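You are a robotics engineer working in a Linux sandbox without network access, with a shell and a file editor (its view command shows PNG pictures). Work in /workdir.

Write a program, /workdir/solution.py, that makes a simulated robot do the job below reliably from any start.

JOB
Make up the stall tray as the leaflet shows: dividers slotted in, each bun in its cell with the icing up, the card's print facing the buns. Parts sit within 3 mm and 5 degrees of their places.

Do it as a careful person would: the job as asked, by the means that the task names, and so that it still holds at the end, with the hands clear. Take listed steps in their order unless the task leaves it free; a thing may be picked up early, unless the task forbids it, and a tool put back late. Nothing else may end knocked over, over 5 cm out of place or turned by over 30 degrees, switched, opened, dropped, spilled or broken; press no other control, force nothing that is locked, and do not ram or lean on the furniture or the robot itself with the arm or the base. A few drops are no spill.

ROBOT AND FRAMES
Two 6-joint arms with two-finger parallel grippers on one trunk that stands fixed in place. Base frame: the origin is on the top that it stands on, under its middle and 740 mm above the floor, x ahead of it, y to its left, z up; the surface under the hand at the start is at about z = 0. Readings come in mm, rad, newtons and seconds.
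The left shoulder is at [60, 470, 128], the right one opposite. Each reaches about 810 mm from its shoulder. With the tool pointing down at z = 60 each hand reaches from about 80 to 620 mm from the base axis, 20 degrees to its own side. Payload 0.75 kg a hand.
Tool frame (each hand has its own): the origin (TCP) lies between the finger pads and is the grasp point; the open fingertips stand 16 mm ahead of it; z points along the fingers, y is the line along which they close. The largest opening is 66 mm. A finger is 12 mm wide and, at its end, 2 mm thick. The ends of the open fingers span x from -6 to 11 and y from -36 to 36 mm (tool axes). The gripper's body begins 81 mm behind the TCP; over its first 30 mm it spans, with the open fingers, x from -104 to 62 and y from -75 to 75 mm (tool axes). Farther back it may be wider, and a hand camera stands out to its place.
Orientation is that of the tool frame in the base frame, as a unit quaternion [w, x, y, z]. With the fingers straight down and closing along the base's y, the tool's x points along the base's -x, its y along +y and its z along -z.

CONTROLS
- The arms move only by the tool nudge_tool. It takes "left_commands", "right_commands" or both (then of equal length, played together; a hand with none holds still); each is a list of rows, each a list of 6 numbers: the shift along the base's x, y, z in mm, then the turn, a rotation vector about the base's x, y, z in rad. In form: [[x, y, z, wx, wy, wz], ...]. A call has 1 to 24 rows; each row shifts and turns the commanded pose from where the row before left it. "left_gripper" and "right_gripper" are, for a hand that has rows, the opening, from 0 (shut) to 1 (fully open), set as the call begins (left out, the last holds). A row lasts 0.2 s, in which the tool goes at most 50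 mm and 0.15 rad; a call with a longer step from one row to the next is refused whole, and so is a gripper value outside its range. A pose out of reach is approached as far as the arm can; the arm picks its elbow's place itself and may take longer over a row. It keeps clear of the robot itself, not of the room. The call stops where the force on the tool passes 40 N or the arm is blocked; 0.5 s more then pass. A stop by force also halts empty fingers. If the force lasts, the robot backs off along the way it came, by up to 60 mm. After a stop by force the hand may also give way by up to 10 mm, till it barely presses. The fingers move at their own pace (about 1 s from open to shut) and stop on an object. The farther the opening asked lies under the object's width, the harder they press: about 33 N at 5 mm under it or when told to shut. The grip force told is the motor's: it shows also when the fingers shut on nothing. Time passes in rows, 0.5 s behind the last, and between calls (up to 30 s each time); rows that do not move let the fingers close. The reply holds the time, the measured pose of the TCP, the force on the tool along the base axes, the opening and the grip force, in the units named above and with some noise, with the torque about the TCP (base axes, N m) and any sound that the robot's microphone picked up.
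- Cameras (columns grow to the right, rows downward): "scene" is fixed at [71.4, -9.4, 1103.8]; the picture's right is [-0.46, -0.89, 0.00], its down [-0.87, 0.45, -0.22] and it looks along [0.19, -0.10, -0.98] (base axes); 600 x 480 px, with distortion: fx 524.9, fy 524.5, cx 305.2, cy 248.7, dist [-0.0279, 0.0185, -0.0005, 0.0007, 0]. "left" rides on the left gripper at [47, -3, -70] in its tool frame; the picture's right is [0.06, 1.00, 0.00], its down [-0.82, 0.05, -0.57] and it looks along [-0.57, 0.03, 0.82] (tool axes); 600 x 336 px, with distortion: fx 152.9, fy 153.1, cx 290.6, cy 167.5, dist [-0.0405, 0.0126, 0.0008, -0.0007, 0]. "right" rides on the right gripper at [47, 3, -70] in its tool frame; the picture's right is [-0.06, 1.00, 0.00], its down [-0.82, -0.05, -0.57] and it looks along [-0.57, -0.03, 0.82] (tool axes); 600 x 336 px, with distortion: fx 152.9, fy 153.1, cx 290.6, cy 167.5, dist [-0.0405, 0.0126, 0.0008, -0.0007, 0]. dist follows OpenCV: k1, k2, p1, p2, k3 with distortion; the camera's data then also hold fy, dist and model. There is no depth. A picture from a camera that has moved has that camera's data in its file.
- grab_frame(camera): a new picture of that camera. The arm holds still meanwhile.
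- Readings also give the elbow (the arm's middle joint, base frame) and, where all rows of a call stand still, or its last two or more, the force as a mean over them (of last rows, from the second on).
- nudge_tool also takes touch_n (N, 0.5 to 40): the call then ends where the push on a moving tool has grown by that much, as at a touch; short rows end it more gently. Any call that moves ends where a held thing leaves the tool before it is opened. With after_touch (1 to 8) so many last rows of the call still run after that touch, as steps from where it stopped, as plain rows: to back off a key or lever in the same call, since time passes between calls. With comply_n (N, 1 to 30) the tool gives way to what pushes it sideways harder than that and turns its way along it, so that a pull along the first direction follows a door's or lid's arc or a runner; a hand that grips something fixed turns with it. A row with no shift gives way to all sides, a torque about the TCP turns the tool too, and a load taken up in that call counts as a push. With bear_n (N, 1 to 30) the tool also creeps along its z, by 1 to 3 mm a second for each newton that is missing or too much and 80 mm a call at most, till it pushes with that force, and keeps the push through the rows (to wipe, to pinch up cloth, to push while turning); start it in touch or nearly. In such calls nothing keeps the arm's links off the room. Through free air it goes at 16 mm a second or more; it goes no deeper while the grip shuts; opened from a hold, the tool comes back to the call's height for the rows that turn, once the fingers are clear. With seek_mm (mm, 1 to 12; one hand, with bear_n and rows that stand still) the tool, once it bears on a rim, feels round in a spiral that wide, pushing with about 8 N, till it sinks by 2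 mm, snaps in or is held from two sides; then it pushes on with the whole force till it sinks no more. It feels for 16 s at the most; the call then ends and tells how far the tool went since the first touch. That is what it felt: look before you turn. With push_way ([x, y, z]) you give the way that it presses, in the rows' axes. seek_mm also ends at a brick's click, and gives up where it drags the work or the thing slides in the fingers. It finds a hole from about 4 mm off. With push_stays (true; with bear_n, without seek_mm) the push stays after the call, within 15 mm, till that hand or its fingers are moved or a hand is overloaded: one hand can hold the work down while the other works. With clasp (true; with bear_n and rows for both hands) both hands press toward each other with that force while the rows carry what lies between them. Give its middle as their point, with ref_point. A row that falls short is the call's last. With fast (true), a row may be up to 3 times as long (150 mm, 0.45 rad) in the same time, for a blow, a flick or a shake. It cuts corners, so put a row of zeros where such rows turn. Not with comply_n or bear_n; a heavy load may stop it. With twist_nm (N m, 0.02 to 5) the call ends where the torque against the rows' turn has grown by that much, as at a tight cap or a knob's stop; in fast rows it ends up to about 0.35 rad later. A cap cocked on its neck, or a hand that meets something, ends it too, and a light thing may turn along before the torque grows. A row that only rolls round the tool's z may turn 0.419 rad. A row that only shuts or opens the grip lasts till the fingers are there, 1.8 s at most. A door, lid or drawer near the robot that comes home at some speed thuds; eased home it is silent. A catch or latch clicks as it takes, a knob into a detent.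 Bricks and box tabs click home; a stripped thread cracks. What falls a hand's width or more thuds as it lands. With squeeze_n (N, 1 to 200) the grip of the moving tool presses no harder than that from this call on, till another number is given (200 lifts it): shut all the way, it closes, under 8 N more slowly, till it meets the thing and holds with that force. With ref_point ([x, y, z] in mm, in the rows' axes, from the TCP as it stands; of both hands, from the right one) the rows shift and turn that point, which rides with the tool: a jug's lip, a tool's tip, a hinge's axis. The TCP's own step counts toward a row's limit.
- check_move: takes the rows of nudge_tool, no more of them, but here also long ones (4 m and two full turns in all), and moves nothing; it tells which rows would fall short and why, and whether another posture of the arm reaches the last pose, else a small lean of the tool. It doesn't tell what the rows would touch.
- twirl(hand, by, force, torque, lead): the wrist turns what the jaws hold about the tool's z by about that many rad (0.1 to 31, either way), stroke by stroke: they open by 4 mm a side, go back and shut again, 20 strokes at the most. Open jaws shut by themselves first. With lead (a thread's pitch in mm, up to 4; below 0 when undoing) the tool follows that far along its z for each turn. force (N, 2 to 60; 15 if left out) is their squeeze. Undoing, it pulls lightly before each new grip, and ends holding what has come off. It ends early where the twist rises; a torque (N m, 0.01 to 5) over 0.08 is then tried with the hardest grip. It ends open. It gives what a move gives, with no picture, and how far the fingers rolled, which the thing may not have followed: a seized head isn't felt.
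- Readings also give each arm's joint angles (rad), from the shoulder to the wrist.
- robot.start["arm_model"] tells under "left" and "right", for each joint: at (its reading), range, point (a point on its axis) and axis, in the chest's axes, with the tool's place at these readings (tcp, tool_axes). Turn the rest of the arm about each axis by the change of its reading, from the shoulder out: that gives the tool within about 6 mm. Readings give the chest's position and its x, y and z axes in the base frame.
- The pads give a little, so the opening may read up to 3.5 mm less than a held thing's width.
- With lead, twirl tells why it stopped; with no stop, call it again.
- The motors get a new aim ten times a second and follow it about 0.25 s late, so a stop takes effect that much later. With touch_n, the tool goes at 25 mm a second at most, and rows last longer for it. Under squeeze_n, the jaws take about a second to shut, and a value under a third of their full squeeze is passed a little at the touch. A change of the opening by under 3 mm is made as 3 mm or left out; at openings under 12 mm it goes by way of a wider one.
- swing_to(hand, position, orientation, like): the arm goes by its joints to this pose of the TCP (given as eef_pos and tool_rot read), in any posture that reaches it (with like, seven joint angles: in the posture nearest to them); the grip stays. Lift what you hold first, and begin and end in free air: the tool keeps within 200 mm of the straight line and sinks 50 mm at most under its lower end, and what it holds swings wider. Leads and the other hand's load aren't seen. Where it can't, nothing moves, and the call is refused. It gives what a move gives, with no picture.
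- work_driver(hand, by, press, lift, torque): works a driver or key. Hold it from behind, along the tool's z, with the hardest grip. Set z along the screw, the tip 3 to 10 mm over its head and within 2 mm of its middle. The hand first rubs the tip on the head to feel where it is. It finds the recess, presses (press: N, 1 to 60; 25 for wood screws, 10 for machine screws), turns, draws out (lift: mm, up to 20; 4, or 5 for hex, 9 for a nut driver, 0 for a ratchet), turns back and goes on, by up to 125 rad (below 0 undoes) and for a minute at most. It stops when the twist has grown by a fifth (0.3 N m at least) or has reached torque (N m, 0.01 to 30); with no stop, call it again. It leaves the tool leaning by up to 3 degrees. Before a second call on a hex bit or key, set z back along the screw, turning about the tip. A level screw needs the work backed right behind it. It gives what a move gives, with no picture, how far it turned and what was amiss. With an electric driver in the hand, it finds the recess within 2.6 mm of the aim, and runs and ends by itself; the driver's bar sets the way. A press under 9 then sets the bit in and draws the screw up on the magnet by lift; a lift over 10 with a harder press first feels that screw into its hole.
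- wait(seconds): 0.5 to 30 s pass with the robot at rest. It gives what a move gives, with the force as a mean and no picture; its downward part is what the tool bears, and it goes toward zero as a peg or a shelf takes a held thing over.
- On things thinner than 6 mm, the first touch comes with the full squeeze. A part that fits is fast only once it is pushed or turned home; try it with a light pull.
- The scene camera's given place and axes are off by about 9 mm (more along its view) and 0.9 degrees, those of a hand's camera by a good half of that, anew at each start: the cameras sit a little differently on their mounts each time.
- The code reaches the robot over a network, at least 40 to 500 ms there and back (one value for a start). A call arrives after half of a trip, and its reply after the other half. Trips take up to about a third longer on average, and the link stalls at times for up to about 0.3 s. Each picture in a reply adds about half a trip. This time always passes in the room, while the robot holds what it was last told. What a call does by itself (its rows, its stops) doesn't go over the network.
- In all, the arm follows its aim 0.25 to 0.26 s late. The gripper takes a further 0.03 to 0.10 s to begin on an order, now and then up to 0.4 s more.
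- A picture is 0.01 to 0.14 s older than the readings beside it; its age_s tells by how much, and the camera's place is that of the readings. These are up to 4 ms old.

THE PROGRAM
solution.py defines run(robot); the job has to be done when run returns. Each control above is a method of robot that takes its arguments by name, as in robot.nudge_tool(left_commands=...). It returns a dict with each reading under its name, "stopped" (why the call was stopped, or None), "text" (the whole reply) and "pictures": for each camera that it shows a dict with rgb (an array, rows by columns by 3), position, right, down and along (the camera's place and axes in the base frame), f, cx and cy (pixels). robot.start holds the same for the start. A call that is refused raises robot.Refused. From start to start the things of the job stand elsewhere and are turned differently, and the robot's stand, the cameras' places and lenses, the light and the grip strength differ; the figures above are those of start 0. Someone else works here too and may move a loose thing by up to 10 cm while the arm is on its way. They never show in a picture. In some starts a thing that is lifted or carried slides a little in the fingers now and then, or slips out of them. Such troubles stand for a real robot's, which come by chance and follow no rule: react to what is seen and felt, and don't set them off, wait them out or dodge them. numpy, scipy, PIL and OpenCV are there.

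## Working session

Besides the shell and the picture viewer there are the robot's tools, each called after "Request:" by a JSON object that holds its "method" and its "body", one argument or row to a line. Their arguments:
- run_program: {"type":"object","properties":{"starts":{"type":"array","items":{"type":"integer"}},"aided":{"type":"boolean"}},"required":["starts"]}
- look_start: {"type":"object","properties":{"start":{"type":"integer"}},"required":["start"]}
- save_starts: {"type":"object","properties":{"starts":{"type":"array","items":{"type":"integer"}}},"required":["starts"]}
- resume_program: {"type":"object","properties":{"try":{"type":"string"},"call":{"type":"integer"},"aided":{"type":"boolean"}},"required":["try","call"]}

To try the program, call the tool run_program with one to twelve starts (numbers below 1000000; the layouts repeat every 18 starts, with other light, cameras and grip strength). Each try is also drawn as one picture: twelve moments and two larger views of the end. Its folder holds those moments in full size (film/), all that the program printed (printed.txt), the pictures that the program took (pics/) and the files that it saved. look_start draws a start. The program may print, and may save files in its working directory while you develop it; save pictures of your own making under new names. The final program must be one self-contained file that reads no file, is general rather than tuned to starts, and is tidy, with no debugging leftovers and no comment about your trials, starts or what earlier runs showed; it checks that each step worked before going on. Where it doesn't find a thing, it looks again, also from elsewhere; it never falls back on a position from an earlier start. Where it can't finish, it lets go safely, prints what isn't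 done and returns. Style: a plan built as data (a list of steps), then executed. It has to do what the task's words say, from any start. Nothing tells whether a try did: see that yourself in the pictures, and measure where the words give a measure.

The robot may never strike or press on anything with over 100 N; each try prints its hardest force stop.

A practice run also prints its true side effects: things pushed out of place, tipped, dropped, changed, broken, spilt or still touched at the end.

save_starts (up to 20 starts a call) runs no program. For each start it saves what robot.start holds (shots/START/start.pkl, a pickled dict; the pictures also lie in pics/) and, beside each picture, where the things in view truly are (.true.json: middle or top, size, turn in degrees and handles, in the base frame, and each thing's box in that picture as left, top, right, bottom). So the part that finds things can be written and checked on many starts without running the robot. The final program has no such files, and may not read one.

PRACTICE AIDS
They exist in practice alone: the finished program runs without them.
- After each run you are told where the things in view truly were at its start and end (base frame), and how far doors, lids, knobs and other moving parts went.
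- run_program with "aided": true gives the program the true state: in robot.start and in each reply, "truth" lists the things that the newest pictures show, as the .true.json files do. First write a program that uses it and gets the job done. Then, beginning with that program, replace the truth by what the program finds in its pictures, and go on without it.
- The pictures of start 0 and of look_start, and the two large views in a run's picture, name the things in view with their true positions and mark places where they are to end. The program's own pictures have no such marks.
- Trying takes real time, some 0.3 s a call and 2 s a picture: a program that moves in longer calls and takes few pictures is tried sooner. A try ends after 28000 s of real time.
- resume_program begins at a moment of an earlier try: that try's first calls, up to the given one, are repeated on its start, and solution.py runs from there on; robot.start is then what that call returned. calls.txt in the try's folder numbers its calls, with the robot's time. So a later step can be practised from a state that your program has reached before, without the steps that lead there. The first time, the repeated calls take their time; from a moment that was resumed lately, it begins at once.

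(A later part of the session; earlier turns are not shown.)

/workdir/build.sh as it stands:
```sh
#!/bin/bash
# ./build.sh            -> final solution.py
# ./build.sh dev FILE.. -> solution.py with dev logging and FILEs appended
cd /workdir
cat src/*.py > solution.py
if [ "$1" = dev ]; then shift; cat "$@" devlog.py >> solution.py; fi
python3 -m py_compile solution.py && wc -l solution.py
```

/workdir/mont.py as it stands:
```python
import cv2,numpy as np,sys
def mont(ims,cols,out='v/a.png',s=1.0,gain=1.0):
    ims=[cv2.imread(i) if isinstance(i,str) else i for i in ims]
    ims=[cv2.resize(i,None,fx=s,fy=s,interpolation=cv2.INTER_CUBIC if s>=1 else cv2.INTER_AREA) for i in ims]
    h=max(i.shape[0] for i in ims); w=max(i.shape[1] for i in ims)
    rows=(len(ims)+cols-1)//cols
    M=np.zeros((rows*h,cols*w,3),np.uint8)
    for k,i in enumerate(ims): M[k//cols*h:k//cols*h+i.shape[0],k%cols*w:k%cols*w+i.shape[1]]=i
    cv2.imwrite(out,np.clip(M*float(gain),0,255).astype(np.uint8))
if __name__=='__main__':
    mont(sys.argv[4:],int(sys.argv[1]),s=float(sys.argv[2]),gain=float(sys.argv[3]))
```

```bash
cd /workdir && sed -n 1,250p src/g_plates.py
```

```text
# ---------------------------------------------------------------- holding dividers and card

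# How deep the fingertips go over the top edge, and where along the plate they may hold it, each with the least lean
# (degrees) at which the camera then sees enough of an end or a notch to set the plate in.
HOLDS = {LONG: (16, {-40: -30, 40: -30, -95: 90, 95: 90}), SHORT: (16, {-30: 10, -60: -30, 30: 90, 60: 90}),
         CARD: (22, {-14: -30, -29: 90, 14: 90, 29: 90})}
# A divider over a level frame on the ground: upright, and fallen to either side.
LIES = [np.eye(4), *(pose((0, side * 11, 2.5), rot(EX * side * np.pi / 2)) for side in (1, -1))]
# How far a plate slides (along, up) and turns in the fingers.
CARRIED, JOLTED, SLIPPED, SWUNG, KNOCKED = np.array([[3.0, 1.2, 0.7], [1.5, 2, 3], [2.5, 7, 4], [1.5, 3, 25],
                                                     [6, 5, 12]]) * [1, 1, DEG]
STOOD = np.array([2.0, 1.2, 0.7 * DEG])
PINCH_DOUBT = spread(0.01, 0.5, 0.01, 0.5 * DEG, 0.01 * DEG, 0.6 * DEG)
STAND_DOUBT = spread(1.5, 1, 0.3, 0.3 * DEG, 0.1 * DEG, 0.6 * DEG)
GROUND_DOUBT = spread(2, 1.5, 1.5, 1.2 * DEG, 0.5 * DEG, 0.8 * DEG)
AIR_DOUBT = spread(2, 5, 2, 1.5 * DEG, 1 * DEG, 2 * DEG)
SEAT_DOUBT = spread(1, 0.4, 3, 0.5 * DEG, 2 * DEG, 0.3 * DEG)


def span(shape, G):
    """The width of a shape between the fingers in a grip G, which is the pose of the tool in the shape's frame."""
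    return np.ptp(shape.bounds[:, np.abs(G[:3, 1]).argmax()])


def wide(shape, G):
    """The opening at which the fingers come down over a plate."""
    return span(shape, G) + (19 if by_faces(G) else 14)


def shut_on(arm, shape, G):
    width = span(shape, G)
    return max(0.3 * width, 0.8 * width - 4) < arm.opening < width + 2.5


def by_faces(G):
    return abs(G[1, 1]) > 0.7


def alike(one, other):
    """Whether two grips face the same way along a plate, so that the fingers can slide from one to the other."""
    return one[1, 1] * other[1, 1] > 0


def backed(G, height):
    """A grip drawn back from the plate, square to its length."""
    return moved(G, -height * unit(G[:3, 2] * [0, 1, 1]))


def descent(shape, T, G):
    """Tool poses that let a plate in the grip G down to T, on an arc about its far corner."""
    tool = raised(T @ G, HOLDS[shape][0] - 8 if by_faces(G) else 3)
    spoke = apply(tool, PAD) - apply(T, -np.sign(G[0, 3]) * shape.bounds[1] * EX)
    hinge, low = unit(np.cross(spoke, EZ)), np.arcsin(unit(spoke)[2])
    return [moved(tool, rot(hinge * turn) @ spoke - spoke) for turn in np.linspace(min(np.pi / 2 - low, 0.85), 0, 8)]


def face_grips(shape):
    """Grips over the top edge, each with what it costs to take the plate so and to set it in so."""
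    depth, offsets = HOLDS[shape]
    for offset, way, lean in itertools.product(offsets, (1, -1), (0, 10, -10, 20, -20, 30, -30, 40)):
        G = tool_pose((way * offset, 0, shape.bounds[1, 2] - depth), np.arccos(way), lean * DEG) @ pose(-TIP)
        off_middle, awkward = abs(offset) / shape.bounds[1, 0], (lean / (15 if shape is CARD else 20)) ** 2
        yield G, off_middle + abs(lean) / 30, off_middle + awkward if lean >= offsets[offset] else np.inf


def edge_grips(shape):
    """Grips on both long edges of a fallen divider, each with its cost."""
    for lie, offset, way, lean in itertools.product(LIES[1:], HOLDS[shape][1], (1, -1), (0, 15, -15, 30)):
        G = tool_pose((way * offset, 0, 0.8 + abs(lean) / 10), np.arccos(way), lean * DEG) @ pose(-TIP)
        yield inv(lie) @ G, abs(offset) / shape.bounds[1, 0] + abs(lean) / 20


class PlateFinder(Mover):
    """Sees dividers and the card: where they stand, in the fingers, and wherever they may have fallen."""

    def spot_plate(self, view, part, near, doubt):
        """How well the picture shows the plate close to the pose near (0 to 1), and its pose."""
        eye, others = self.belief.eye(view), self.others(view, [part])
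        guess, shifts = inv(eye) @ near, np.linspace(-2.2, 2.2, 7) if part.on in self.arms else [0]
        shape = part.shape if part.shape is CARD else part.shape.lit(near[2, :3])
        fit = max((Fit(view, shape, guess, doubt, others, NEAR, guess @ pose(shift * doubt[1, 1] ** 0.5 * EY))
                   for shift in shifts), key=lambda fit: fit.score)
        if fit.score < 0.45 and part.on not in self.arms:
            fit = best_fit(view, shape, guess, doubt, others)
        return fit.score * (fit.count > 25), eye @ fit.T

    def trace(self, view):
        """The light wood in a picture that no known part accounts for."""
        eye, bodies = self.belief.eye(view), self.bodies(self.arms)
        for shape, T in [(LEAFLET, T) for T in self.leaflets] + bodies[len(self.found):]:
            view.hide(apply(inv(eye) @ T, box_points(shape.bounds.T, 30)), 1)
        trace = Trace(view, eye, bodies[:len(self.found)])
        self.mask(view)
        return trace

    def look_across(self, view, shape, T, side):
        """A close picture of a divider at T from one side, with the camera that took the view."""
        def cost(tool):
            shown = view.shows(apply(inv(tool @ arm.mount) @ T, shape.points[::9])).mean()
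            return 12 * (1 - shown) + self.strain(arm, tool, FULL_OPENING, above=0) if shown > 0.5 else np.inf

        arm, level = self.arms[view.camera], flat(*apply(T, shape.bounds.mean(0)), yaw_of(T))
        tools = [tool_pose(apply(level, (x, side * 85, 150)), heading * DEG, lean * DEG) @ pose(-arm.mount[:3, 3])
                 for x in (-60, 0, 60) for heading in range(0, 360, 30) for lean in (-20, 0, 20)]
        tool = min(tools, key=cost)
        if cost(tool) < np.inf:
            self.travel(arm, tool, FULL_OPENING)
        close = self.look(arm.side)
        self.sight_both(close)
        return close

    def find_fallen(self, view, part):
        """The pose of a lost divider: found in the picture, then seen from both sides. None if it is not there."""
        shape, middle, trace = part.shape, part.shape.bounds.mean(0), self.trace(view)
        T, shares = follow_traces([trace], shape, part.at[:3, 3] * [1, 1, 0], 350, self.dice)
        if shares[0] < 0.45:
            return None
        views = [self.look_across(view, shape, T, side) for side in (1, -1)]
        T, shares = follow_traces([trace, *map(self.trace, views)], shape, apply(T, middle), 180, self.dice)
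        ways = [[self.spot_plate(close, part, way, 9 * GROUND_DOUBT) for close in views]
                for way in (T, T @ pose(middle, rot(EX * np.pi)) @ pose(-middle)) if way[2, 2] > -0.6]
        score, T = max(max(ways, key=lambda fits: sum(map(first, fits))), key=first)
        return T if np.mean(shares[1:]) > 0.5 and score > 0.35 else None

    def find_dropped_plate(self, view, part):
        """Looks for a lost plate where it was taken from, and for a divider also round about."""
        carrier, at = part.home
        score, T = self.spot_plate(view, part, self.frame(carrier) @ at, STAND_DOUBT)
        if score < 0.6 or np.linalg.norm(gap(T, self.belief.eye(view))[:2]) > 260:
            carrier, T = "table", None if part.shape is CARD else self.find_fallen(view, part)
        if T is not None:
            part.on, part.at = carrier, inv(self.frame(carrier)) @ T

    def find_plate(self, view, part, doubt):
        """Brings the pose of a plate that is to be grasped up to date, and gives it."""
        carrier, before = self.see(view, part.on) if part.on in self.found else self.frame(part.on), self.where(part)
        score, T = self.spot_plate(view, part, carrier @ part.at, GROUND_DOUBT if part.on == "table" else doubt)
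        seen = score > (0.3 if part.on in self.arms else 0.4)
        if seen:
            part.at = inv(carrier) @ T
        elif part.on not in self.arms:
            self.lose(part)
        if not seen or np.linalg.norm(gap(T, before) / [40, 40, 40, 0.4, 0.4, 0.4]) > 1:
            raise Trouble(f"the {part.name} is not where it was")
        return T

    def slide_from(self, view, part, at, guesses, rim):
        """The log odds, the move and the new pose of a plate in the fingers that has slid from the pose at."""
        def square(at):
            return Fit(view, part.shape, inv(arm.mount) @ at, PINCH_DOUBT, None, NEAR[1:]).T

        arm, pad = self.arms[part.on], apply(inv(at), PAD) * [1, 0, 1]
        strip = Strip(view, part.shape, square(at), (self.frame(part.on) @ at)[2] - [0, 0, 0, rim])
        move, odds = strip.slide(pad, guesses)
        return odds, move, arm.mount @ square(at @ pose(pad + (move[0], 0, move[1]), rot(EY * move[2])) @ pose(-pad))

    def gauge(self, view, part):
        """Brings up to date how far along the fingers hold a plate that stands on the table; gives the change."""
        shifts = np.arange(-16, 17, 4)
        slides = [self.slide_from(view, part, part.at @ pose(shift * EX), [(0, STOOD, 0)], -RIM) for shift in shifts]
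        along = max((odds - (shift / 8) ** 2 / 2, shift + move[0]) for shift, (odds, move, _) in zip(shifts, slides))[1]
        part.at = part.gripped_at = part.at @ pose(along * EX)
        return along

    def track(self, view, part, doubt):
        """Brings the pose of a plate in the fingers up to date: as pinched, near its last pose, or rarely far off."""
        guesses = [(0, CARRIED, 0), (part.slid, doubt, 0), (part.slid, SLIPPED, 3), (part.slid, SWUNG, 3),
                   (part.slid, KNOCKED, 6)]
        _, move, at = self.slide_from(view, part, part.gripped_at, guesses, RIM)
        _, up, turn = move
        loose = up < -7 or abs(turn) > 9 * DEG if doubt is JOLTED else up < -4.5 or abs(turn) > 4.5 * DEG
        if loose or not shut_on(self.arms[part.on], part.shape, inv(part.at)):
            raise Trouble(f"the {part.name} has slipped in the fingers")
        part.at = at
        if np.linalg.norm((move - part.slid) / [2.5, 3, 1.5 * DEG]) > 1:
            part.slid = move


class PlateHandler(PlateFinder):
    """Takes plates up, changes the grip on them and passes them from hand to hand."""

    def pinch(self, arm, part, T):
        """Shuts the fingers on the plate, which is at T and comes square between them."""
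        arm.set_opening(0, squeeze_n=200)
        at, middle = inv(self.frame(arm.side)) @ T, part.shape.bounds.mean(0)
        if not shut_on(arm, part.shape, inv(at)):
            arm.set_opening(wide(part.shape, inv(at)))
            raise Trouble(f"the fingers did not shut on the {part.name}")
        across = at[:3, np.abs(at[1, :3]).argmax()]
        at = pose(TIP, rot(np.cross(across, EY * np.sign(across[1])))) @ pose(-TIP) @ at
        if part.on in self.found:
            part.home = part.on, part.at
        part.on, part.slid = arm.side, np.zeros(3)
        part.at = part.gripped_at = moved(at, -EY * apply(at, middle)[1])

    def look_aslant(self, arm, T, across, opening):
        """A picture from beside the tool pose T, on that side of a plate where the hand has more room."""
        def cost(T):
            q, other = self.belief.joints(arm, T), self.other(arm)
            crowded = self.apart(arm, [q], opening, other, other.q, other.opening)[0] < MARGIN
            return min(self.strain(arm, T, opening, above=0), 9) + 9 * crowded

        options = [(cost(moved(T, way * 45 * across)) + 4 * (way == 0), way) for way in (1, -1, 0)]
        self.travel(arm, moved(T, min(options)[1] * 45 * across), opening)
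        return self.look(arm.side)

    def grasp_plate(self, arm, part, G):
        """Brings the open fingers down over the plate by sight and shuts them; on its edges, down to the ground."""
        depth, opening, T = HOLDS[part.shape][0], wide(part.shape, G), self.where(part)
        if part.on in self.arms:
            back = moved(backed(G, depth + 45), 15 * np.sign(G[0, 3]) * EX)
            view = self.look_aslant(arm, T @ back, T[:3, 1], opening)
            self.sight_both(view)
            T = self.find_plate(view, part, AIR_DOUBT)
        self.travel(arm, T @ backed(G, depth + 45), opening)
        for height, speed in ((depth + 10, STEADY), (0 if by_faces(G) else -2.5, GENTLE)):
            T = self.find_plate(self.look(arm.side), part, STAND_DOUBT)
            self.glide(arm, T @ backed(G, height), speed)
        self.pinch(arm, part, T)

    def take_plate(self, arm, part, G):
        self.park(self.other(arm))
        self.grasp_plate(arm, part, G)
        self.rise(arm, 35, GENTLE)

    def standing_place(self, arm, part, grips):
        """A pose for the plate on the bare table, near the hand, where that reaches the grips."""
        def reached(T):
            tools = [raised(T @ G, z) for G in grips for z in (0, 140)]
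            return (all(within(self.belief.joints(arm, tool), 0.1) for tool in tools)
                    and within(self.belief.joints(arm, descent(part.shape, T, grips[0])[0]), 0.05))

        lie = min(LIES, key=lambda lie: (lie @ grips[0])[2, 2])
        places = [flat(x, y, 0, yaw * DEG) for x in range(110, 540, 35) for y in range(-455, 456, 35)
                  for yaw in range(0, 360, 20)]
        reach, here = part.shape.bounds[1, 0] + 10, self.frame(arm.side)
        P = np.vstack([apply(T, np.linspace((-reach, 0, 15), (reach, 0, 15), 11)) for T in places])
        rooms = np.minimum(self.clearance(P, list(self.arms), floor=False), self.leeway(P)).reshape(len(places), -1)
        options = [(np.linalg.norm(gap(T @ lie @ grips[0], here) * [1, 1, 0, 0, 0, 40]) / 200 - min(room, 50) / 15,
                    T @ lie) for T, room in zip(places, rooms.min(1)) if room > 15]
        options = (option for option in sorted(options, key=first) if reached(option[1]))
        options = [(cost + sum(self.strain(arm, raised(T @ G, 4), wide(part.shape, G), [part]) for G in grips), T)
                   for cost, T in itertools.islice(options, 60)]
        cost, T = min(options, key=first, default=(np.inf, None))
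        if cost == np.inf:
            raise Trouble(f"there is no room on the table for the {part.name}")
        return T
```

```bash
cd /workdir && sed -n 251,470p src/g_plates.py; cat src/i_job.py
```

```text
    def loosen(self, arm, part, height):
        """Opens the fingers just so far that the plate settles between them, with its origin at that height."""
        arm.set_opening(span(part.shape, inv(part.gripped_at)) + 5)
        here = self.frame(arm.side) @ part.gripped_at
        part.on, part.at = "table", raised(here, height - here[2, 3])

    def stand_up(self, arm, part, T):
        """Lets the plate down onto the table at T, where it settles between loose fingers, however it has swung."""
        arc = descent(part.shape, T, inv(part.gripped_at))
        self.carry(arm, arc[0])
        self.glide(arm, arc[0])
        arm.follow(paced(arm, np.array([arm.q, *(self.belief.joints(arm, step) for step in arc[1:])]), 1.5 * GENTLE))
        self.loosen(arm, part, T[2, 3])

    def regrip(self, arm, part, G):
        """Changes to the grip G on the table, once more if the plate has moved along meanwhile."""
        self.park(self.other(arm))
        self.stand_up(arm, part, self.standing_place(arm, part, [inv(part.gripped_at), G]))
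        for slack in (4, 5, np.inf):
            self.glide(arm, part.at @ G, GENTLE)
            self.pinch(arm, part, part.at)
            if abs(self.gauge(self.look(arm.side), part)) < slack:
                break
            self.loosen(arm, part, 0)
        self.rise(arm, 35, GENTLE)

    def meeting(self, part, giver, given, taken):
        """A pose of the plate, low over the table, at which both hands have room and reach their grips with ease."""
        taker, options, opening = self.other(giver), [], wide(part.shape, taken)
        hand = np.vstack([HOUSING, *(finger_points(width) for width in (0, 22, 40))])
        if spatial.cKDTree(apply(given, hand)).query(apply(taken, hand), distance_upper_bound=24)[0].min() < 24:
            return None
        _, side, up = -unit(given[:3, 2] * [0, 1, 1]) - unit(taken[:3, 2] * [0, 1, 1])
        for x, y, z, yaw in itertools.product((180, 250, 320), (-70, 0, 70), (60, 110), range(0, 360, 30)):
            T = flat(x, y, z, yaw * DEG) @ pose(R=rot(EX * np.arctan2(side, up)))
            a, b = self.belief.joints(giver, T @ given), self.belief.joints(taker, T @ taken)
            if within(a, 0.15) and within(b, 0.15):
                options.append((abs(a[3]) + abs(b[3]) - min(a[2], b[2], 1.2) + z / 100, T, a, b))
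        for _, T, a, b in sorted(options, key=first)[:25]:
            if (self.room(giver, [a], wide(part.shape, given), [apply(inv(given), part.hull)], [part])[0] > MARGIN
                    and self.room(taker, [b], opening, (), [part])[0] > MARGIN
                    and self.apart(giver, [a], span(part.shape, given), taker, b, opening)[0] > 8):
                return T
        return None

    def passing(self, part, giver, given, then=None):
        """The other hand's grip, facing as the grip then does, and the plate's pose for a hand-over; or None."""
        for taken, _, _ in sorted(face_grips(part.shape), key=lambda grip: grip[1]):
            meeting = self.meeting(part, giver, given, taken) if then is None or alike(taken, then) else None
            if meeting is not None:
                return taken, meeting
        return None

    def hand_over(self, part, G, meeting):
        giver, given = self.arms[part.on], inv(part.at)
        taker = self.other(giver)
        self.park(taker)
        self.carry(giver, meeting @ given)
        self.glide(giver, meeting @ given)
        view = self.look(giver.side)
        if by_faces(given):
            self.track(view, part, CARRIED)
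        self.sight_both(view)
        self.grasp_plate(taker, part, G)
        giver.set_opening(wide(part.shape, given))
        self.glide(giver, self.frame(giver.side) @ pose(-40 * EZ))

    def set_upright(self, part):
        """Takes a fallen divider by its edges and passes it to the other hand, which takes it by its faces."""
        if part.on in self.arms:
            takes = [(0, self.arms[part.on], inv(part.at))]
        else:
            takes = [(cost + max(self.strain(arm, self.where(part) @ G, opening, [part])
                                 for opening in np.linspace(span(part.shape, G), wide(part.shape, G), 3)), arm, G)
                     for arm in self.arms.values() for G, cost in edge_grips(part.shape)]
        for cost, giver, G in sorted(takes, key=first):
            passing = self.passing(part, giver, G) if cost < np.inf else None
            if passing:
                if part.on not in self.arms:
                    self.take_plate(giver, part, G)
                return self.hand_over(part, *passing)
        raise Trouble(f"no grip takes up the fallen {part.name}")


# ---------------------------------------------------------------- slotting them in
# A stance is a plate's pose against its seat: its shift toward the end nearer the fingers, how far that end and the
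# other are aside, and their heights. The near end goes into its slot first, slides to the slot's end, the far end
# follows, and then both sink. Each stage is a list of stances, with the rows to take to each and how it sways there.

DEPTH = RIM - FLOOR
POISED = np.array([-2.2, 0, 0, DEPTH + 4, DEPTH + 18])
STAGES = (
    [((-2.2, 0, 0, DEPTH - 7, DEPTH + 8), 16, (0, 1, 0, 0, 0))],
    [((1.8, 0, 0, DEPTH - 7, DEPTH + 4), 9, (0, 0.7, 0, 0, 0)),
     ((1.8, 0, 0, DEPTH - 9, DEPTH - 6), 16, (0, 0, 1.3, 0, 0))],
    [((0.3, 0, 0, 6, 6), 10, (1, 0, 0, 0, 0)), ((0, 0, 0, -3, -3), 10, (0.7, 0.4, 0.4, 0, 0))],
)
SEAT_OPENING = 14.0


def tool_for(shape, G, stance):
    """The pose of the tool, in a seat's frame, that gives a plate held in the grip G a stance."""
    along, near_y, far_y, near_z, far_z = stance
    way, length = np.sign(G[0, 3]), 2 * shape.bounds[1, 0]
    return twist([way * along, (near_y + far_y) / 2, (near_z + far_z) / 2,
                  0, way * (far_z - near_z) / length, way * (near_y - far_y) / length]) @ G


class PlateSetter(PlateHandler):
    """Slots dividers and the card into the tray."""

    def plan_plate(self, part, seats):
        """The hand and grip to take the plate, those to set it in, the seat, and a hand-over if one is needed."""
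        here, grips, takes, sets = self.where(part), list(face_grips(part.shape)), [], []
        for arm, (G, taking, setting) in itertools.product(self.arms.values(), grips):
            if part.on not in self.arms:
                takes.append((taking + self.strain(arm, here @ G, wide(part.shape, G), [part]), arm, G))
            elif part.on == arm.side and alike(G, part.at):
                takes.append((taking, arm, G))
            for seat in seats if setting < np.inf else ():
                goal = self.frame("tray") @ seat
                if within(self.belief.joints(arm, goal @ tool_for(part.shape, G, POISED))):
                    sets.append((setting + self.strain(arm, goal @ G, SEAT_OPENING, [part]), arm, G, seat))
        plans, tried = [], set()
        for (taking, giver, given), (setting, setter, last, seat) in itertools.product(takes, sets):
            detour = 6 if giver is not setter else 0 if given is last else 3 if alike(given, last) else np.inf
            if taking + detour + setting < np.inf:
                plans.append((taking + detour + setting, giver, given, setter, last, seat))
        for _, giver, given, setter, last, seat in sorted(plans, key=first):
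            key = (giver.side, id(given), alike(given, last))
            passing = None if giver is setter or key in tried else self.passing(part, giver, given, last)
            if giver is setter or passing:
                return giver, given, setter, last, seat, passing
            tried.add(key)
        raise Trouble(f"no grip takes the {part.name} to its place")

    def stance(self, part, goal):
        way = int(np.sign(inv(part.at)[0, 3]))
        ends = np.outer([way, -way], part.shape.bounds[1] * EX)
        near, far = apply(inv(goal) @ self.where(part), ends) - ends
        return np.array([way * (near[0] + far[0]) / 2, near[1], far[1], near[2], far[2]])

    def sway(self, arm, part, goal, stage, size, lead):
        """Leads the plate through a stage, swaying by that size so that it finds its slots."""
        stances = [self.stance(part, goal)]
        for stance, rows, sway in stage:
            t = np.arange(1, rows + 1)
            swing = size * np.sin(0.9 * t) * np.minimum((rows - t) / 3, 1)
            stances += list(stances[-1] + np.outer(np.minimum(1.3 * t / rows, 1), stance + lead - stances[-1])
                            + np.outer(swing, sway))
        poses = [goal @ tool_for(part.shape, inv(part.at), stance) for stance in stances[1:]]
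        arm.follow(np.array([self.belief.joints(arm, T) for T in poses]))
        self.belief.loosen("tray", 2, 0.5 * DEG)

    def lower(self, arm, part, seat):
        """Works the plate into its slots, choosing each stage by what the hand's camera shows."""
        tries, leads = np.zeros(len(STAGES)), np.zeros((len(STAGES), 5))
        for _ in range(14):
            view = self.look(arm.side)
            self.track(view, part, JOLTED if tries.any() else CARRIED)
            goal = self.see(view, "tray") @ seat
            along, aside, _, near, far = self.stance(part, goal)
            both_in = max(near, far) < DEPTH - 3 and abs(aside) < 4.5
            near_in = near < DEPTH - 3.5 and abs(aside) < 2.5 and along > -7
            stage = 2 if both_in else 1 if near_in else 0
            if both_in and (tries[2] == 3 or tries[2] and max(near, far) < 5.5):
                return
            if tries[stage] == 3:
                break
            if stage == 0:
                poised = goal @ tool_for(part.shape, inv(part.at), POISED)
                if near > DEPTH + 9:
                    self.glide(arm, *((raised(poised, 20), STEADY) if near > DEPTH + 40 else (poised, GENTLE)))
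                    continue
                end = apply(part.at, np.sign(inv(part.at)[0, 3]) * part.shape.bounds[1] * EX)
                self.settle(arm, poised, end, (0.9, 3))
            tries[stage] += 1
            self.sway(arm, part, goal, STAGES[stage], 0.2 + 0.7 * tries[stage], leads[stage])
            if stage == 0:
                leads[0, 0] += 0.7 * np.clip(POISED[0] - self.stance(part, goal)[0], -3, 3)
        raise Trouble(f"the {part.name} does not go into its slots")

    def check_plate(self, arm, part, seat):
        """Looks from beside the plate whether it sits in its seat."""
        across = (self.frame("tray") @ seat)[:3, 1]
        view = self.look_aslant(arm, raised(self.frame(arm.side), 25), across, wide(part.shape, np.eye(4)))
        self.lose(part)
        tray = self.see(view, "tray")
        score, T = self.spot_plate(view, part, tray @ seat, SEAT_DOUBT)
        if score < 0.42:
            raise Trouble(f"the {part.name} is not seen in the tray")
        part.on, part.at = "tray", inv(tray) @ T
        ends = np.outer(part.shape.bounds[:, 0], EX)
        if np.any(np.abs(apply(inv(seat) @ part.at, ends) - ends) > (3, 2.5, 5)):
            raise Trouble(f"the {part.name} does not sit in its slots")
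        part.at = seat

    def slot_in(self, part, place):
        """The whole step for a divider or the card."""
        if not (by_faces(part.at) if part.on in self.arms else self.where(part)[2, 2] > 0.75):
            self.set_upright(part)
        seats = [place] if part.shape is CARD else [place, place @ flat(0, 0, 0, np.pi)]
        giver, given, arm, last, seat, passing = self.plan_plate(part, seats)
        sure = part.on == "stand" or part.on in self.arms
        (self.regrip if part.on in self.arms else self.take_plate)(giver, part, given)
        if passing:
            self.hand_over(part, *passing)
        if passing or last is not given or not sure:
            self.regrip(arm, part, last)
        self.carry(arm, self.frame("tray") @ seat @ inv(part.at))
        self.lower(arm, part, seat)
        arm.set_opening(SEAT_OPENING)
        part.on, part.at = part.home = "tray", seat
        self.rise(arm, HOLDS[part.shape][0] + 22)
        self.check_plate(arm, part, seat)


# ---------------------------------------------------------------- the job

# The leaflet's steps in their order: what to do, with which part, and that part's place in the tray's frame.
PLAN = [
    ("slot_in", "long divider", flat(0, 0, FLOOR)),
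    ("slot_in", "short divider", flat(-PITCH, 0, FLOOR, np.pi / 2)),
    ("slot_in", "short divider", flat(0, 0, FLOOR, np.pi / 2)),
    ("slot_in", "short divider", flat(PITCH, 0, FLOOR, np.pi / 2)),
    ("slot_in", "card", flat(0, 83.5, FLOOR)),
    ("fill", "strawberry bun", cell(0, BACK)),
    ("fill", "vanilla bun", cell(1, BACK)),
    ("fill", "pandan bun", cell(2, BACK)),
    ("fill", "chocolate bun", cell(3, BACK)),
    ("fill", "pandan bun", cell(0, FRONT)),
    ("fill", "chocolate bun", cell(1, FRONT)),
    ("fill", "strawberry bun", cell(2, FRONT)),
    ("fill", "vanilla bun", cell(3, FRONT)),
]
ATTEMPTS = 7


class Worker(BunHandler):
    """Works through the plan, and takes stock and tries again where a step did not work."""

    def __init__(self, robot):
        super().__init__(robot)
        self.chosen, self.done = {}, set()

    def choose(self, number):
        """The part for a step: the one it has begun with, else the nearest of its kind that is not spoken for."""
        def distance(part):
            return np.inf if part.on == "lost" else np.linalg.norm(gap(self.where(part), goal)[:2])

        name, goal = PLAN[number][1], self.frame("tray") @ PLAN[number][2]
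        if number not in self.chosen:
            free = [part for part in self.parts if part.name == name and part not in self.chosen.values()]
            self.chosen[number] = min(free, key=distance)
        return self.chosen[number]

    def get_clear(self):
        """Notes what the hands no longer hold, draws the empty ones back and raises them all out of the work."""
        for part in self.parts:
            if part.on in self.arms and not shut_on(self.arms[part.on], part.shape, inv(part.at)):
                self.lose(part)
        for arm in sorted(self.arms.values(), key=lambda arm: len(self.on(arm.side))):
            back = self.frame(arm.side) @ pose(-35 * EZ)
            if not self.on(arm.side) and not self.parked(arm) and within(self.belief.joints(arm, back)):
                self.glide(arm, back, GENTLE)
            self.glide(arm, self.aloft(arm, self.frame(arm.side)), GENTLE)
            self.park(arm)

    def survey(self, near):
        """Pictures of the table from more and more places, those first that are closest to the spot near."""
        yield self.look("scene")
        for arm in sorted(self.arms.values(), key=lambda arm: np.linalg.norm(arm.shoulder[:2] - near)):
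            spots = [near, *np.multiply(LOOKOUTS, (1, np.sign(arm.shoulder[1])))] if not self.on(arm.side) else []
            for spot in sorted(spots, key=lambda spot: np.linalg.norm(spot - near)):
                yield self.overlook(arm, *spot)
            self.park(arm)

    def take_stock(self, part):
        """Looks the table over till the tray and the part, or what that stands on, are seen."""
        self.get_clear()
        seen = {"table", *self.arms}
        for view in self.survey((self.frame("tray") if part.at is None else self.where(part))[:2, 3]):
            seen |= self.find_fixtures(view)
            self.find_buns(view)
            if part.on == "lost" and part.at is not None and view.camera != "scene":
                (self.find_dropped_bun if isinstance(part.shape, Dome) else self.find_dropped_plate)(view, part)
            self.chart(view)
            if {"tray", part.on} <= seen:
                return
        raise Trouble(f"the {part.name if 'tray' in seen else 'tray'} is not found")

    def carry_out(self, number):
        (action, _, place), part = PLAN[number], self.choose(number)
        for attempt in range(ATTEMPTS):
            self.variety = np.clip(attempt - 1, 0, 2)
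            try:
                if attempt or part.on == "lost":
                    self.take_stock(part)
                getattr(self, action)(part, place)
                return self.done.add(number)
            except (Trouble, self.robot.Refused) as trouble:
                print(f"step {number + 1}: {trouble}")
        raise Trouble(f"step {number + 1} did not work")

    def review(self):
        """Looks into the filled tray, and takes the step for each bun that is in doubt as not yet done."""
        middle = self.frame("tray")[:3, 3]
        arm = min(self.arms.values(), key=lambda arm: np.linalg.norm(arm.shoulder - middle))
        self.park(self.other(arm))
        view = self.overlook(arm, *middle[:2], 170)
        tray = self.sight(view, "tray")
        for number, (action, _, place) in enumerate(PLAN):
            if action == "fill":
                T = None if tray is None else self.spot_bun(view, self.chosen[number], tray @ place, (4, 4, 0.3))
                if T is None or np.linalg.norm(gap(T, tray @ place)[:2]) > 2.2:
                    self.done.discard(number)

    def work_through(self):
        for number in range(len(PLAN)):
            if number not in self.done:
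                self.carry_out(number)

    def finish(self):
        """Puts down on the table what the hands still hold, and takes them clear."""
        self.get_clear()
        for arm in self.arms.values():
            for part in self.on(arm.side):
                if isinstance(part.shape, Dome):
                    self.put_aside(arm, part)
                else:
                    self.stand_up(arm, part, self.standing_place(arm, part, [inv(part.gripped_at)]))
                self.get_clear()


def run(robot):
    worker = Worker(robot)
    try:
        worker.get_bearings()
        worker.work_through()
        worker.review()
        worker.work_through()
    except (Trouble, robot.Refused) as trouble:
        print("stopped:", trouble)
    try:
        worker.finish()
    except (Trouble, robot.Refused) as trouble:
        print("stopped:", trouble)
    left = [f"{name} (step {number + 1})" for number, (_, name, _) in enumerate(PLAN) if number not in worker.done]
    print("not done: " + ", ".join(left) if left else "the tray is made up")
```

```bash
cd /workdir && cp -r src src_019 && ./build.sh dev dev_diag.py && cat devlog.py && cat lib.py && cat show.py
```

```text
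2257 solution.py


# ======== dev logging
import pickle as _pickle, time as _time, traceback as _tb
np.set_printoptions(precision=2, suppress=True, linewidth=190)
class _Rec:
    def __init__(s, robot):
        s.r = robot; s.start = robot.start; s.Refused = robot.Refused; s.log = []; s.n = 0; s.t = 0; s.last = robot.start
        s.f = open('log.pkl', 'wb'); s.put('start', {}, robot.start)
    def put(s, m, k, r):
        r = dict(r); r['pictures'] = {c: dict(p, rgb=cv2.imencode('.png', p['rgb'])[1].tobytes()) for c, p in r.get('pictures', {}).items()}
        _pickle.dump((m, k, r), s.f); s.f.flush()
    def __getattr__(s, m):
        def call(**k):
            r = getattr(s.r, m)(**k); s.n += 1; s.t = r.get('time', s.t); s.put(m, k, r)
            if 'time' in r: s.last = r
            if 'truth' in r: s.truth = r['truth']
            if r.get('stopped') or 'sound' in r.get('text', '') or 'heard' in r.get('text', ''):
                print('  !! call', s.n, r.get('stopped'), [l for l in r['text'].split('\n') if not l.startswith(('left_', 'right_', 'chest', 'time'))])
            return r
        return call
_run = run
REC = None
def run(robot):
    global REC
    REC = _Rec(robot); t = _time.time()
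    try: _run(REC)
    finally: print('calls', REC.n, 'robot time', REC.t, 'real', round(_time.time() - t), 'cpu', round(_time.process_time()))
import os; os.environ["OMP_NUM_THREADS"]=os.environ["OPENBLAS_NUM_THREADS"]="1"
import glob,pickle,json,time,sys
for f in sorted(glob.glob('/workdir/src/*.py')): exec(compile(open(f).read(),f,'exec'))
from mont import mont
np.set_printoptions(precision=2,suppress=True,linewidth=190)
def start(i): return pickle.load(open(f'/workdir/shots/{i}/start.pkl','rb'))
def truth(i): return json.load(open(f'/workdir/shots/{i}/pics/000_scene.true.json'))['things']
class Dummy:
    def __init__(s,st): s.start=st
def draw(view,fits,s=2,gain=1.3,mask=True):
    im=np.clip(view.image[...,::-1]*gain,0,255)
    if mask: im[view.free==0]=im[view.free==0]*.7+[50,0,0]
    im=cv2.resize(im.astype(np.uint8),None,fx=s,fy=s,interpolation=cv2.INTER_CUBIC)
    for f in fits:
        if len(f.points)==0: continue
        uv=(view.project(apply(f.T,f.points))+.5)*s-.5
        for p,w in zip(uv,f.found): cv2.circle(im,(int(p[0]*8),int(p[1]*8)),6,(0,int(255*w),int(255*(1-w))),-1,cv2.LINE_AA,3)
    return im
def load(run):
    d=sorted(glob.glob(f'/workdir/runs/{run}'))[-1]; f=open(d+'/log.pkl','rb'); L=[]
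    while True:
        try: m,k,r=pickle.load(f)
        except (EOFError,pickle.UnpicklingError): return L
        for p in r['pictures'].values(): p['rgb']=cv2.imdecode(np.frombuffer(p['rgb'],np.uint8),1)
        L.append((m,k,r))
class Replay:
    def __init__(s,L): s.L=L; s.start=L[0][2]; s.i=0; s.Refused=type('Refused',(Exception,),{})
    def __getattr__(s,m):
        def call(**k):
            s.i+=1
            if s.i>=len(s.L): raise SystemExit('log ended')
            if s.L[s.i][0]!=m: raise SystemExit(f'diverged at {s.i}: {m} vs {s.L[s.i][0]}')
            return s.L[s.i][2]
        return call
def views(L,b):
    """steps through a log, keeping the bench's arms up"""
    for n,(m,k,r) in enumerate(L):
        if 'time' in r:
            for a in b.arms.values(): a.read(r)
        if m=='grab_frame':
            b.robot=type('R',(),{'grab_frame':staticmethod(lambda camera:r)}); yield n,b.look(k['camera'])
def restore(L,S,n,cls=None):
    """a worker in the state it had at picture n, and that picture"""
    b=(cls or Worker)(Dummy(L[0][2])); s=S[n]; b.belief.x,b.belief.P,b.found,b.leaflets=s['x'].copy(),s['P'].copy(),set(s['found']),list(s['leaflets'])
    for k,a in b.arms.items(): a.q,a.opening,a.mount=s['arms'][k]
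    for p,(_,on,at,doubt) in zip(b.parts,s['parts']): p.on,p.at,p.gripped_at=on,at,doubt
    for p,(home,slid) in zip(b.parts,s.get('more',())): p.home,p.slid=home,slid
    if 'charted' in s:
        b.charted=np.unpackbits(s['charted'])[:b.charted.size].reshape(b.charted.shape)>0
        b.to_clutter=ndimage.distance_transform_edt(~ndimage.binary_opening(~b.charted,np.ones((5,5))))*TopView.STEP
    v=View(s['cam'],L[n][2]['pictures'][s['cam']]); b.mask(v); return b,v
def snaps(run):
    if os.path.exists(f'/workdir/runs/{run}/snap.pkl'): return pickle.load(open(f'/workdir/runs/{run}/snap.pkl','rb'))
    f=open(f'/workdir/runs/{run}/snaps.pkl','rb'); S={}
    while True:
        try: n,s=pickle.load(f); S[n]=s
        except (EOFError,pickle.UnpicklingError): return S
cv2.setNumThreads(1)
def bunset(f):
    C=pickle.load(open(f,'rb'))
    for c in C:
        v=View(c['cam'],dict(c['pic'],rgb=cv2.imdecode(c['pic']['rgb'],1))); v.free=np.unpackbits(c['free']).reshape(v.free.shape); c['v']=v
        c['others']=[(globals()[s],T) for s,T in c['others']]
    return C
"""show.py run:n,n [u0 u1 v0 v1 scale cols]: pictures with the kit drawn as believed just before"""
from lib import *
ims=[]; A=[a for a in sys.argv[1:] if ':' in a]; o=[int(a) for a in sys.argv[1:] if ':' not in a] or [0,600,0,336,1,2]
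for a in A:
    run,ns=a.split(':'); L=load(run); S=snaps(run)
    for n in map(int,ns.split(',')):
        b,v=restore(L,S,n); s=o[4]; im=draw(v,[],s,1.4,False); back=inv(b.belief.eye(v))
        B=[(sh,back@T) for sh,T in b.bodies()]
        for k,(sh,T) in enumerate(B):
            if T[2,3]<0 or (isinstance(sh,Dome) and T[2,3]<40): continue
            P=sh.outline(v,T,B[:k]+B[k+1:])[0]
            for p in (v.project(apply(T,P))+.5)*s-.5: cv2.circle(im,(int(p[0]*8),int(p[1]*8)),4 if s<3 else 7,(255,255,0),-1,cv2.LINE_AA,3)
        im=im[s*o[2]:s*o[3],s*o[0]:s*o[1]].copy(); cv2.putText(im,str(n),(3,15),0,.5,(0,255,255)); ims.append(im)
mont(ims,o[5])
```

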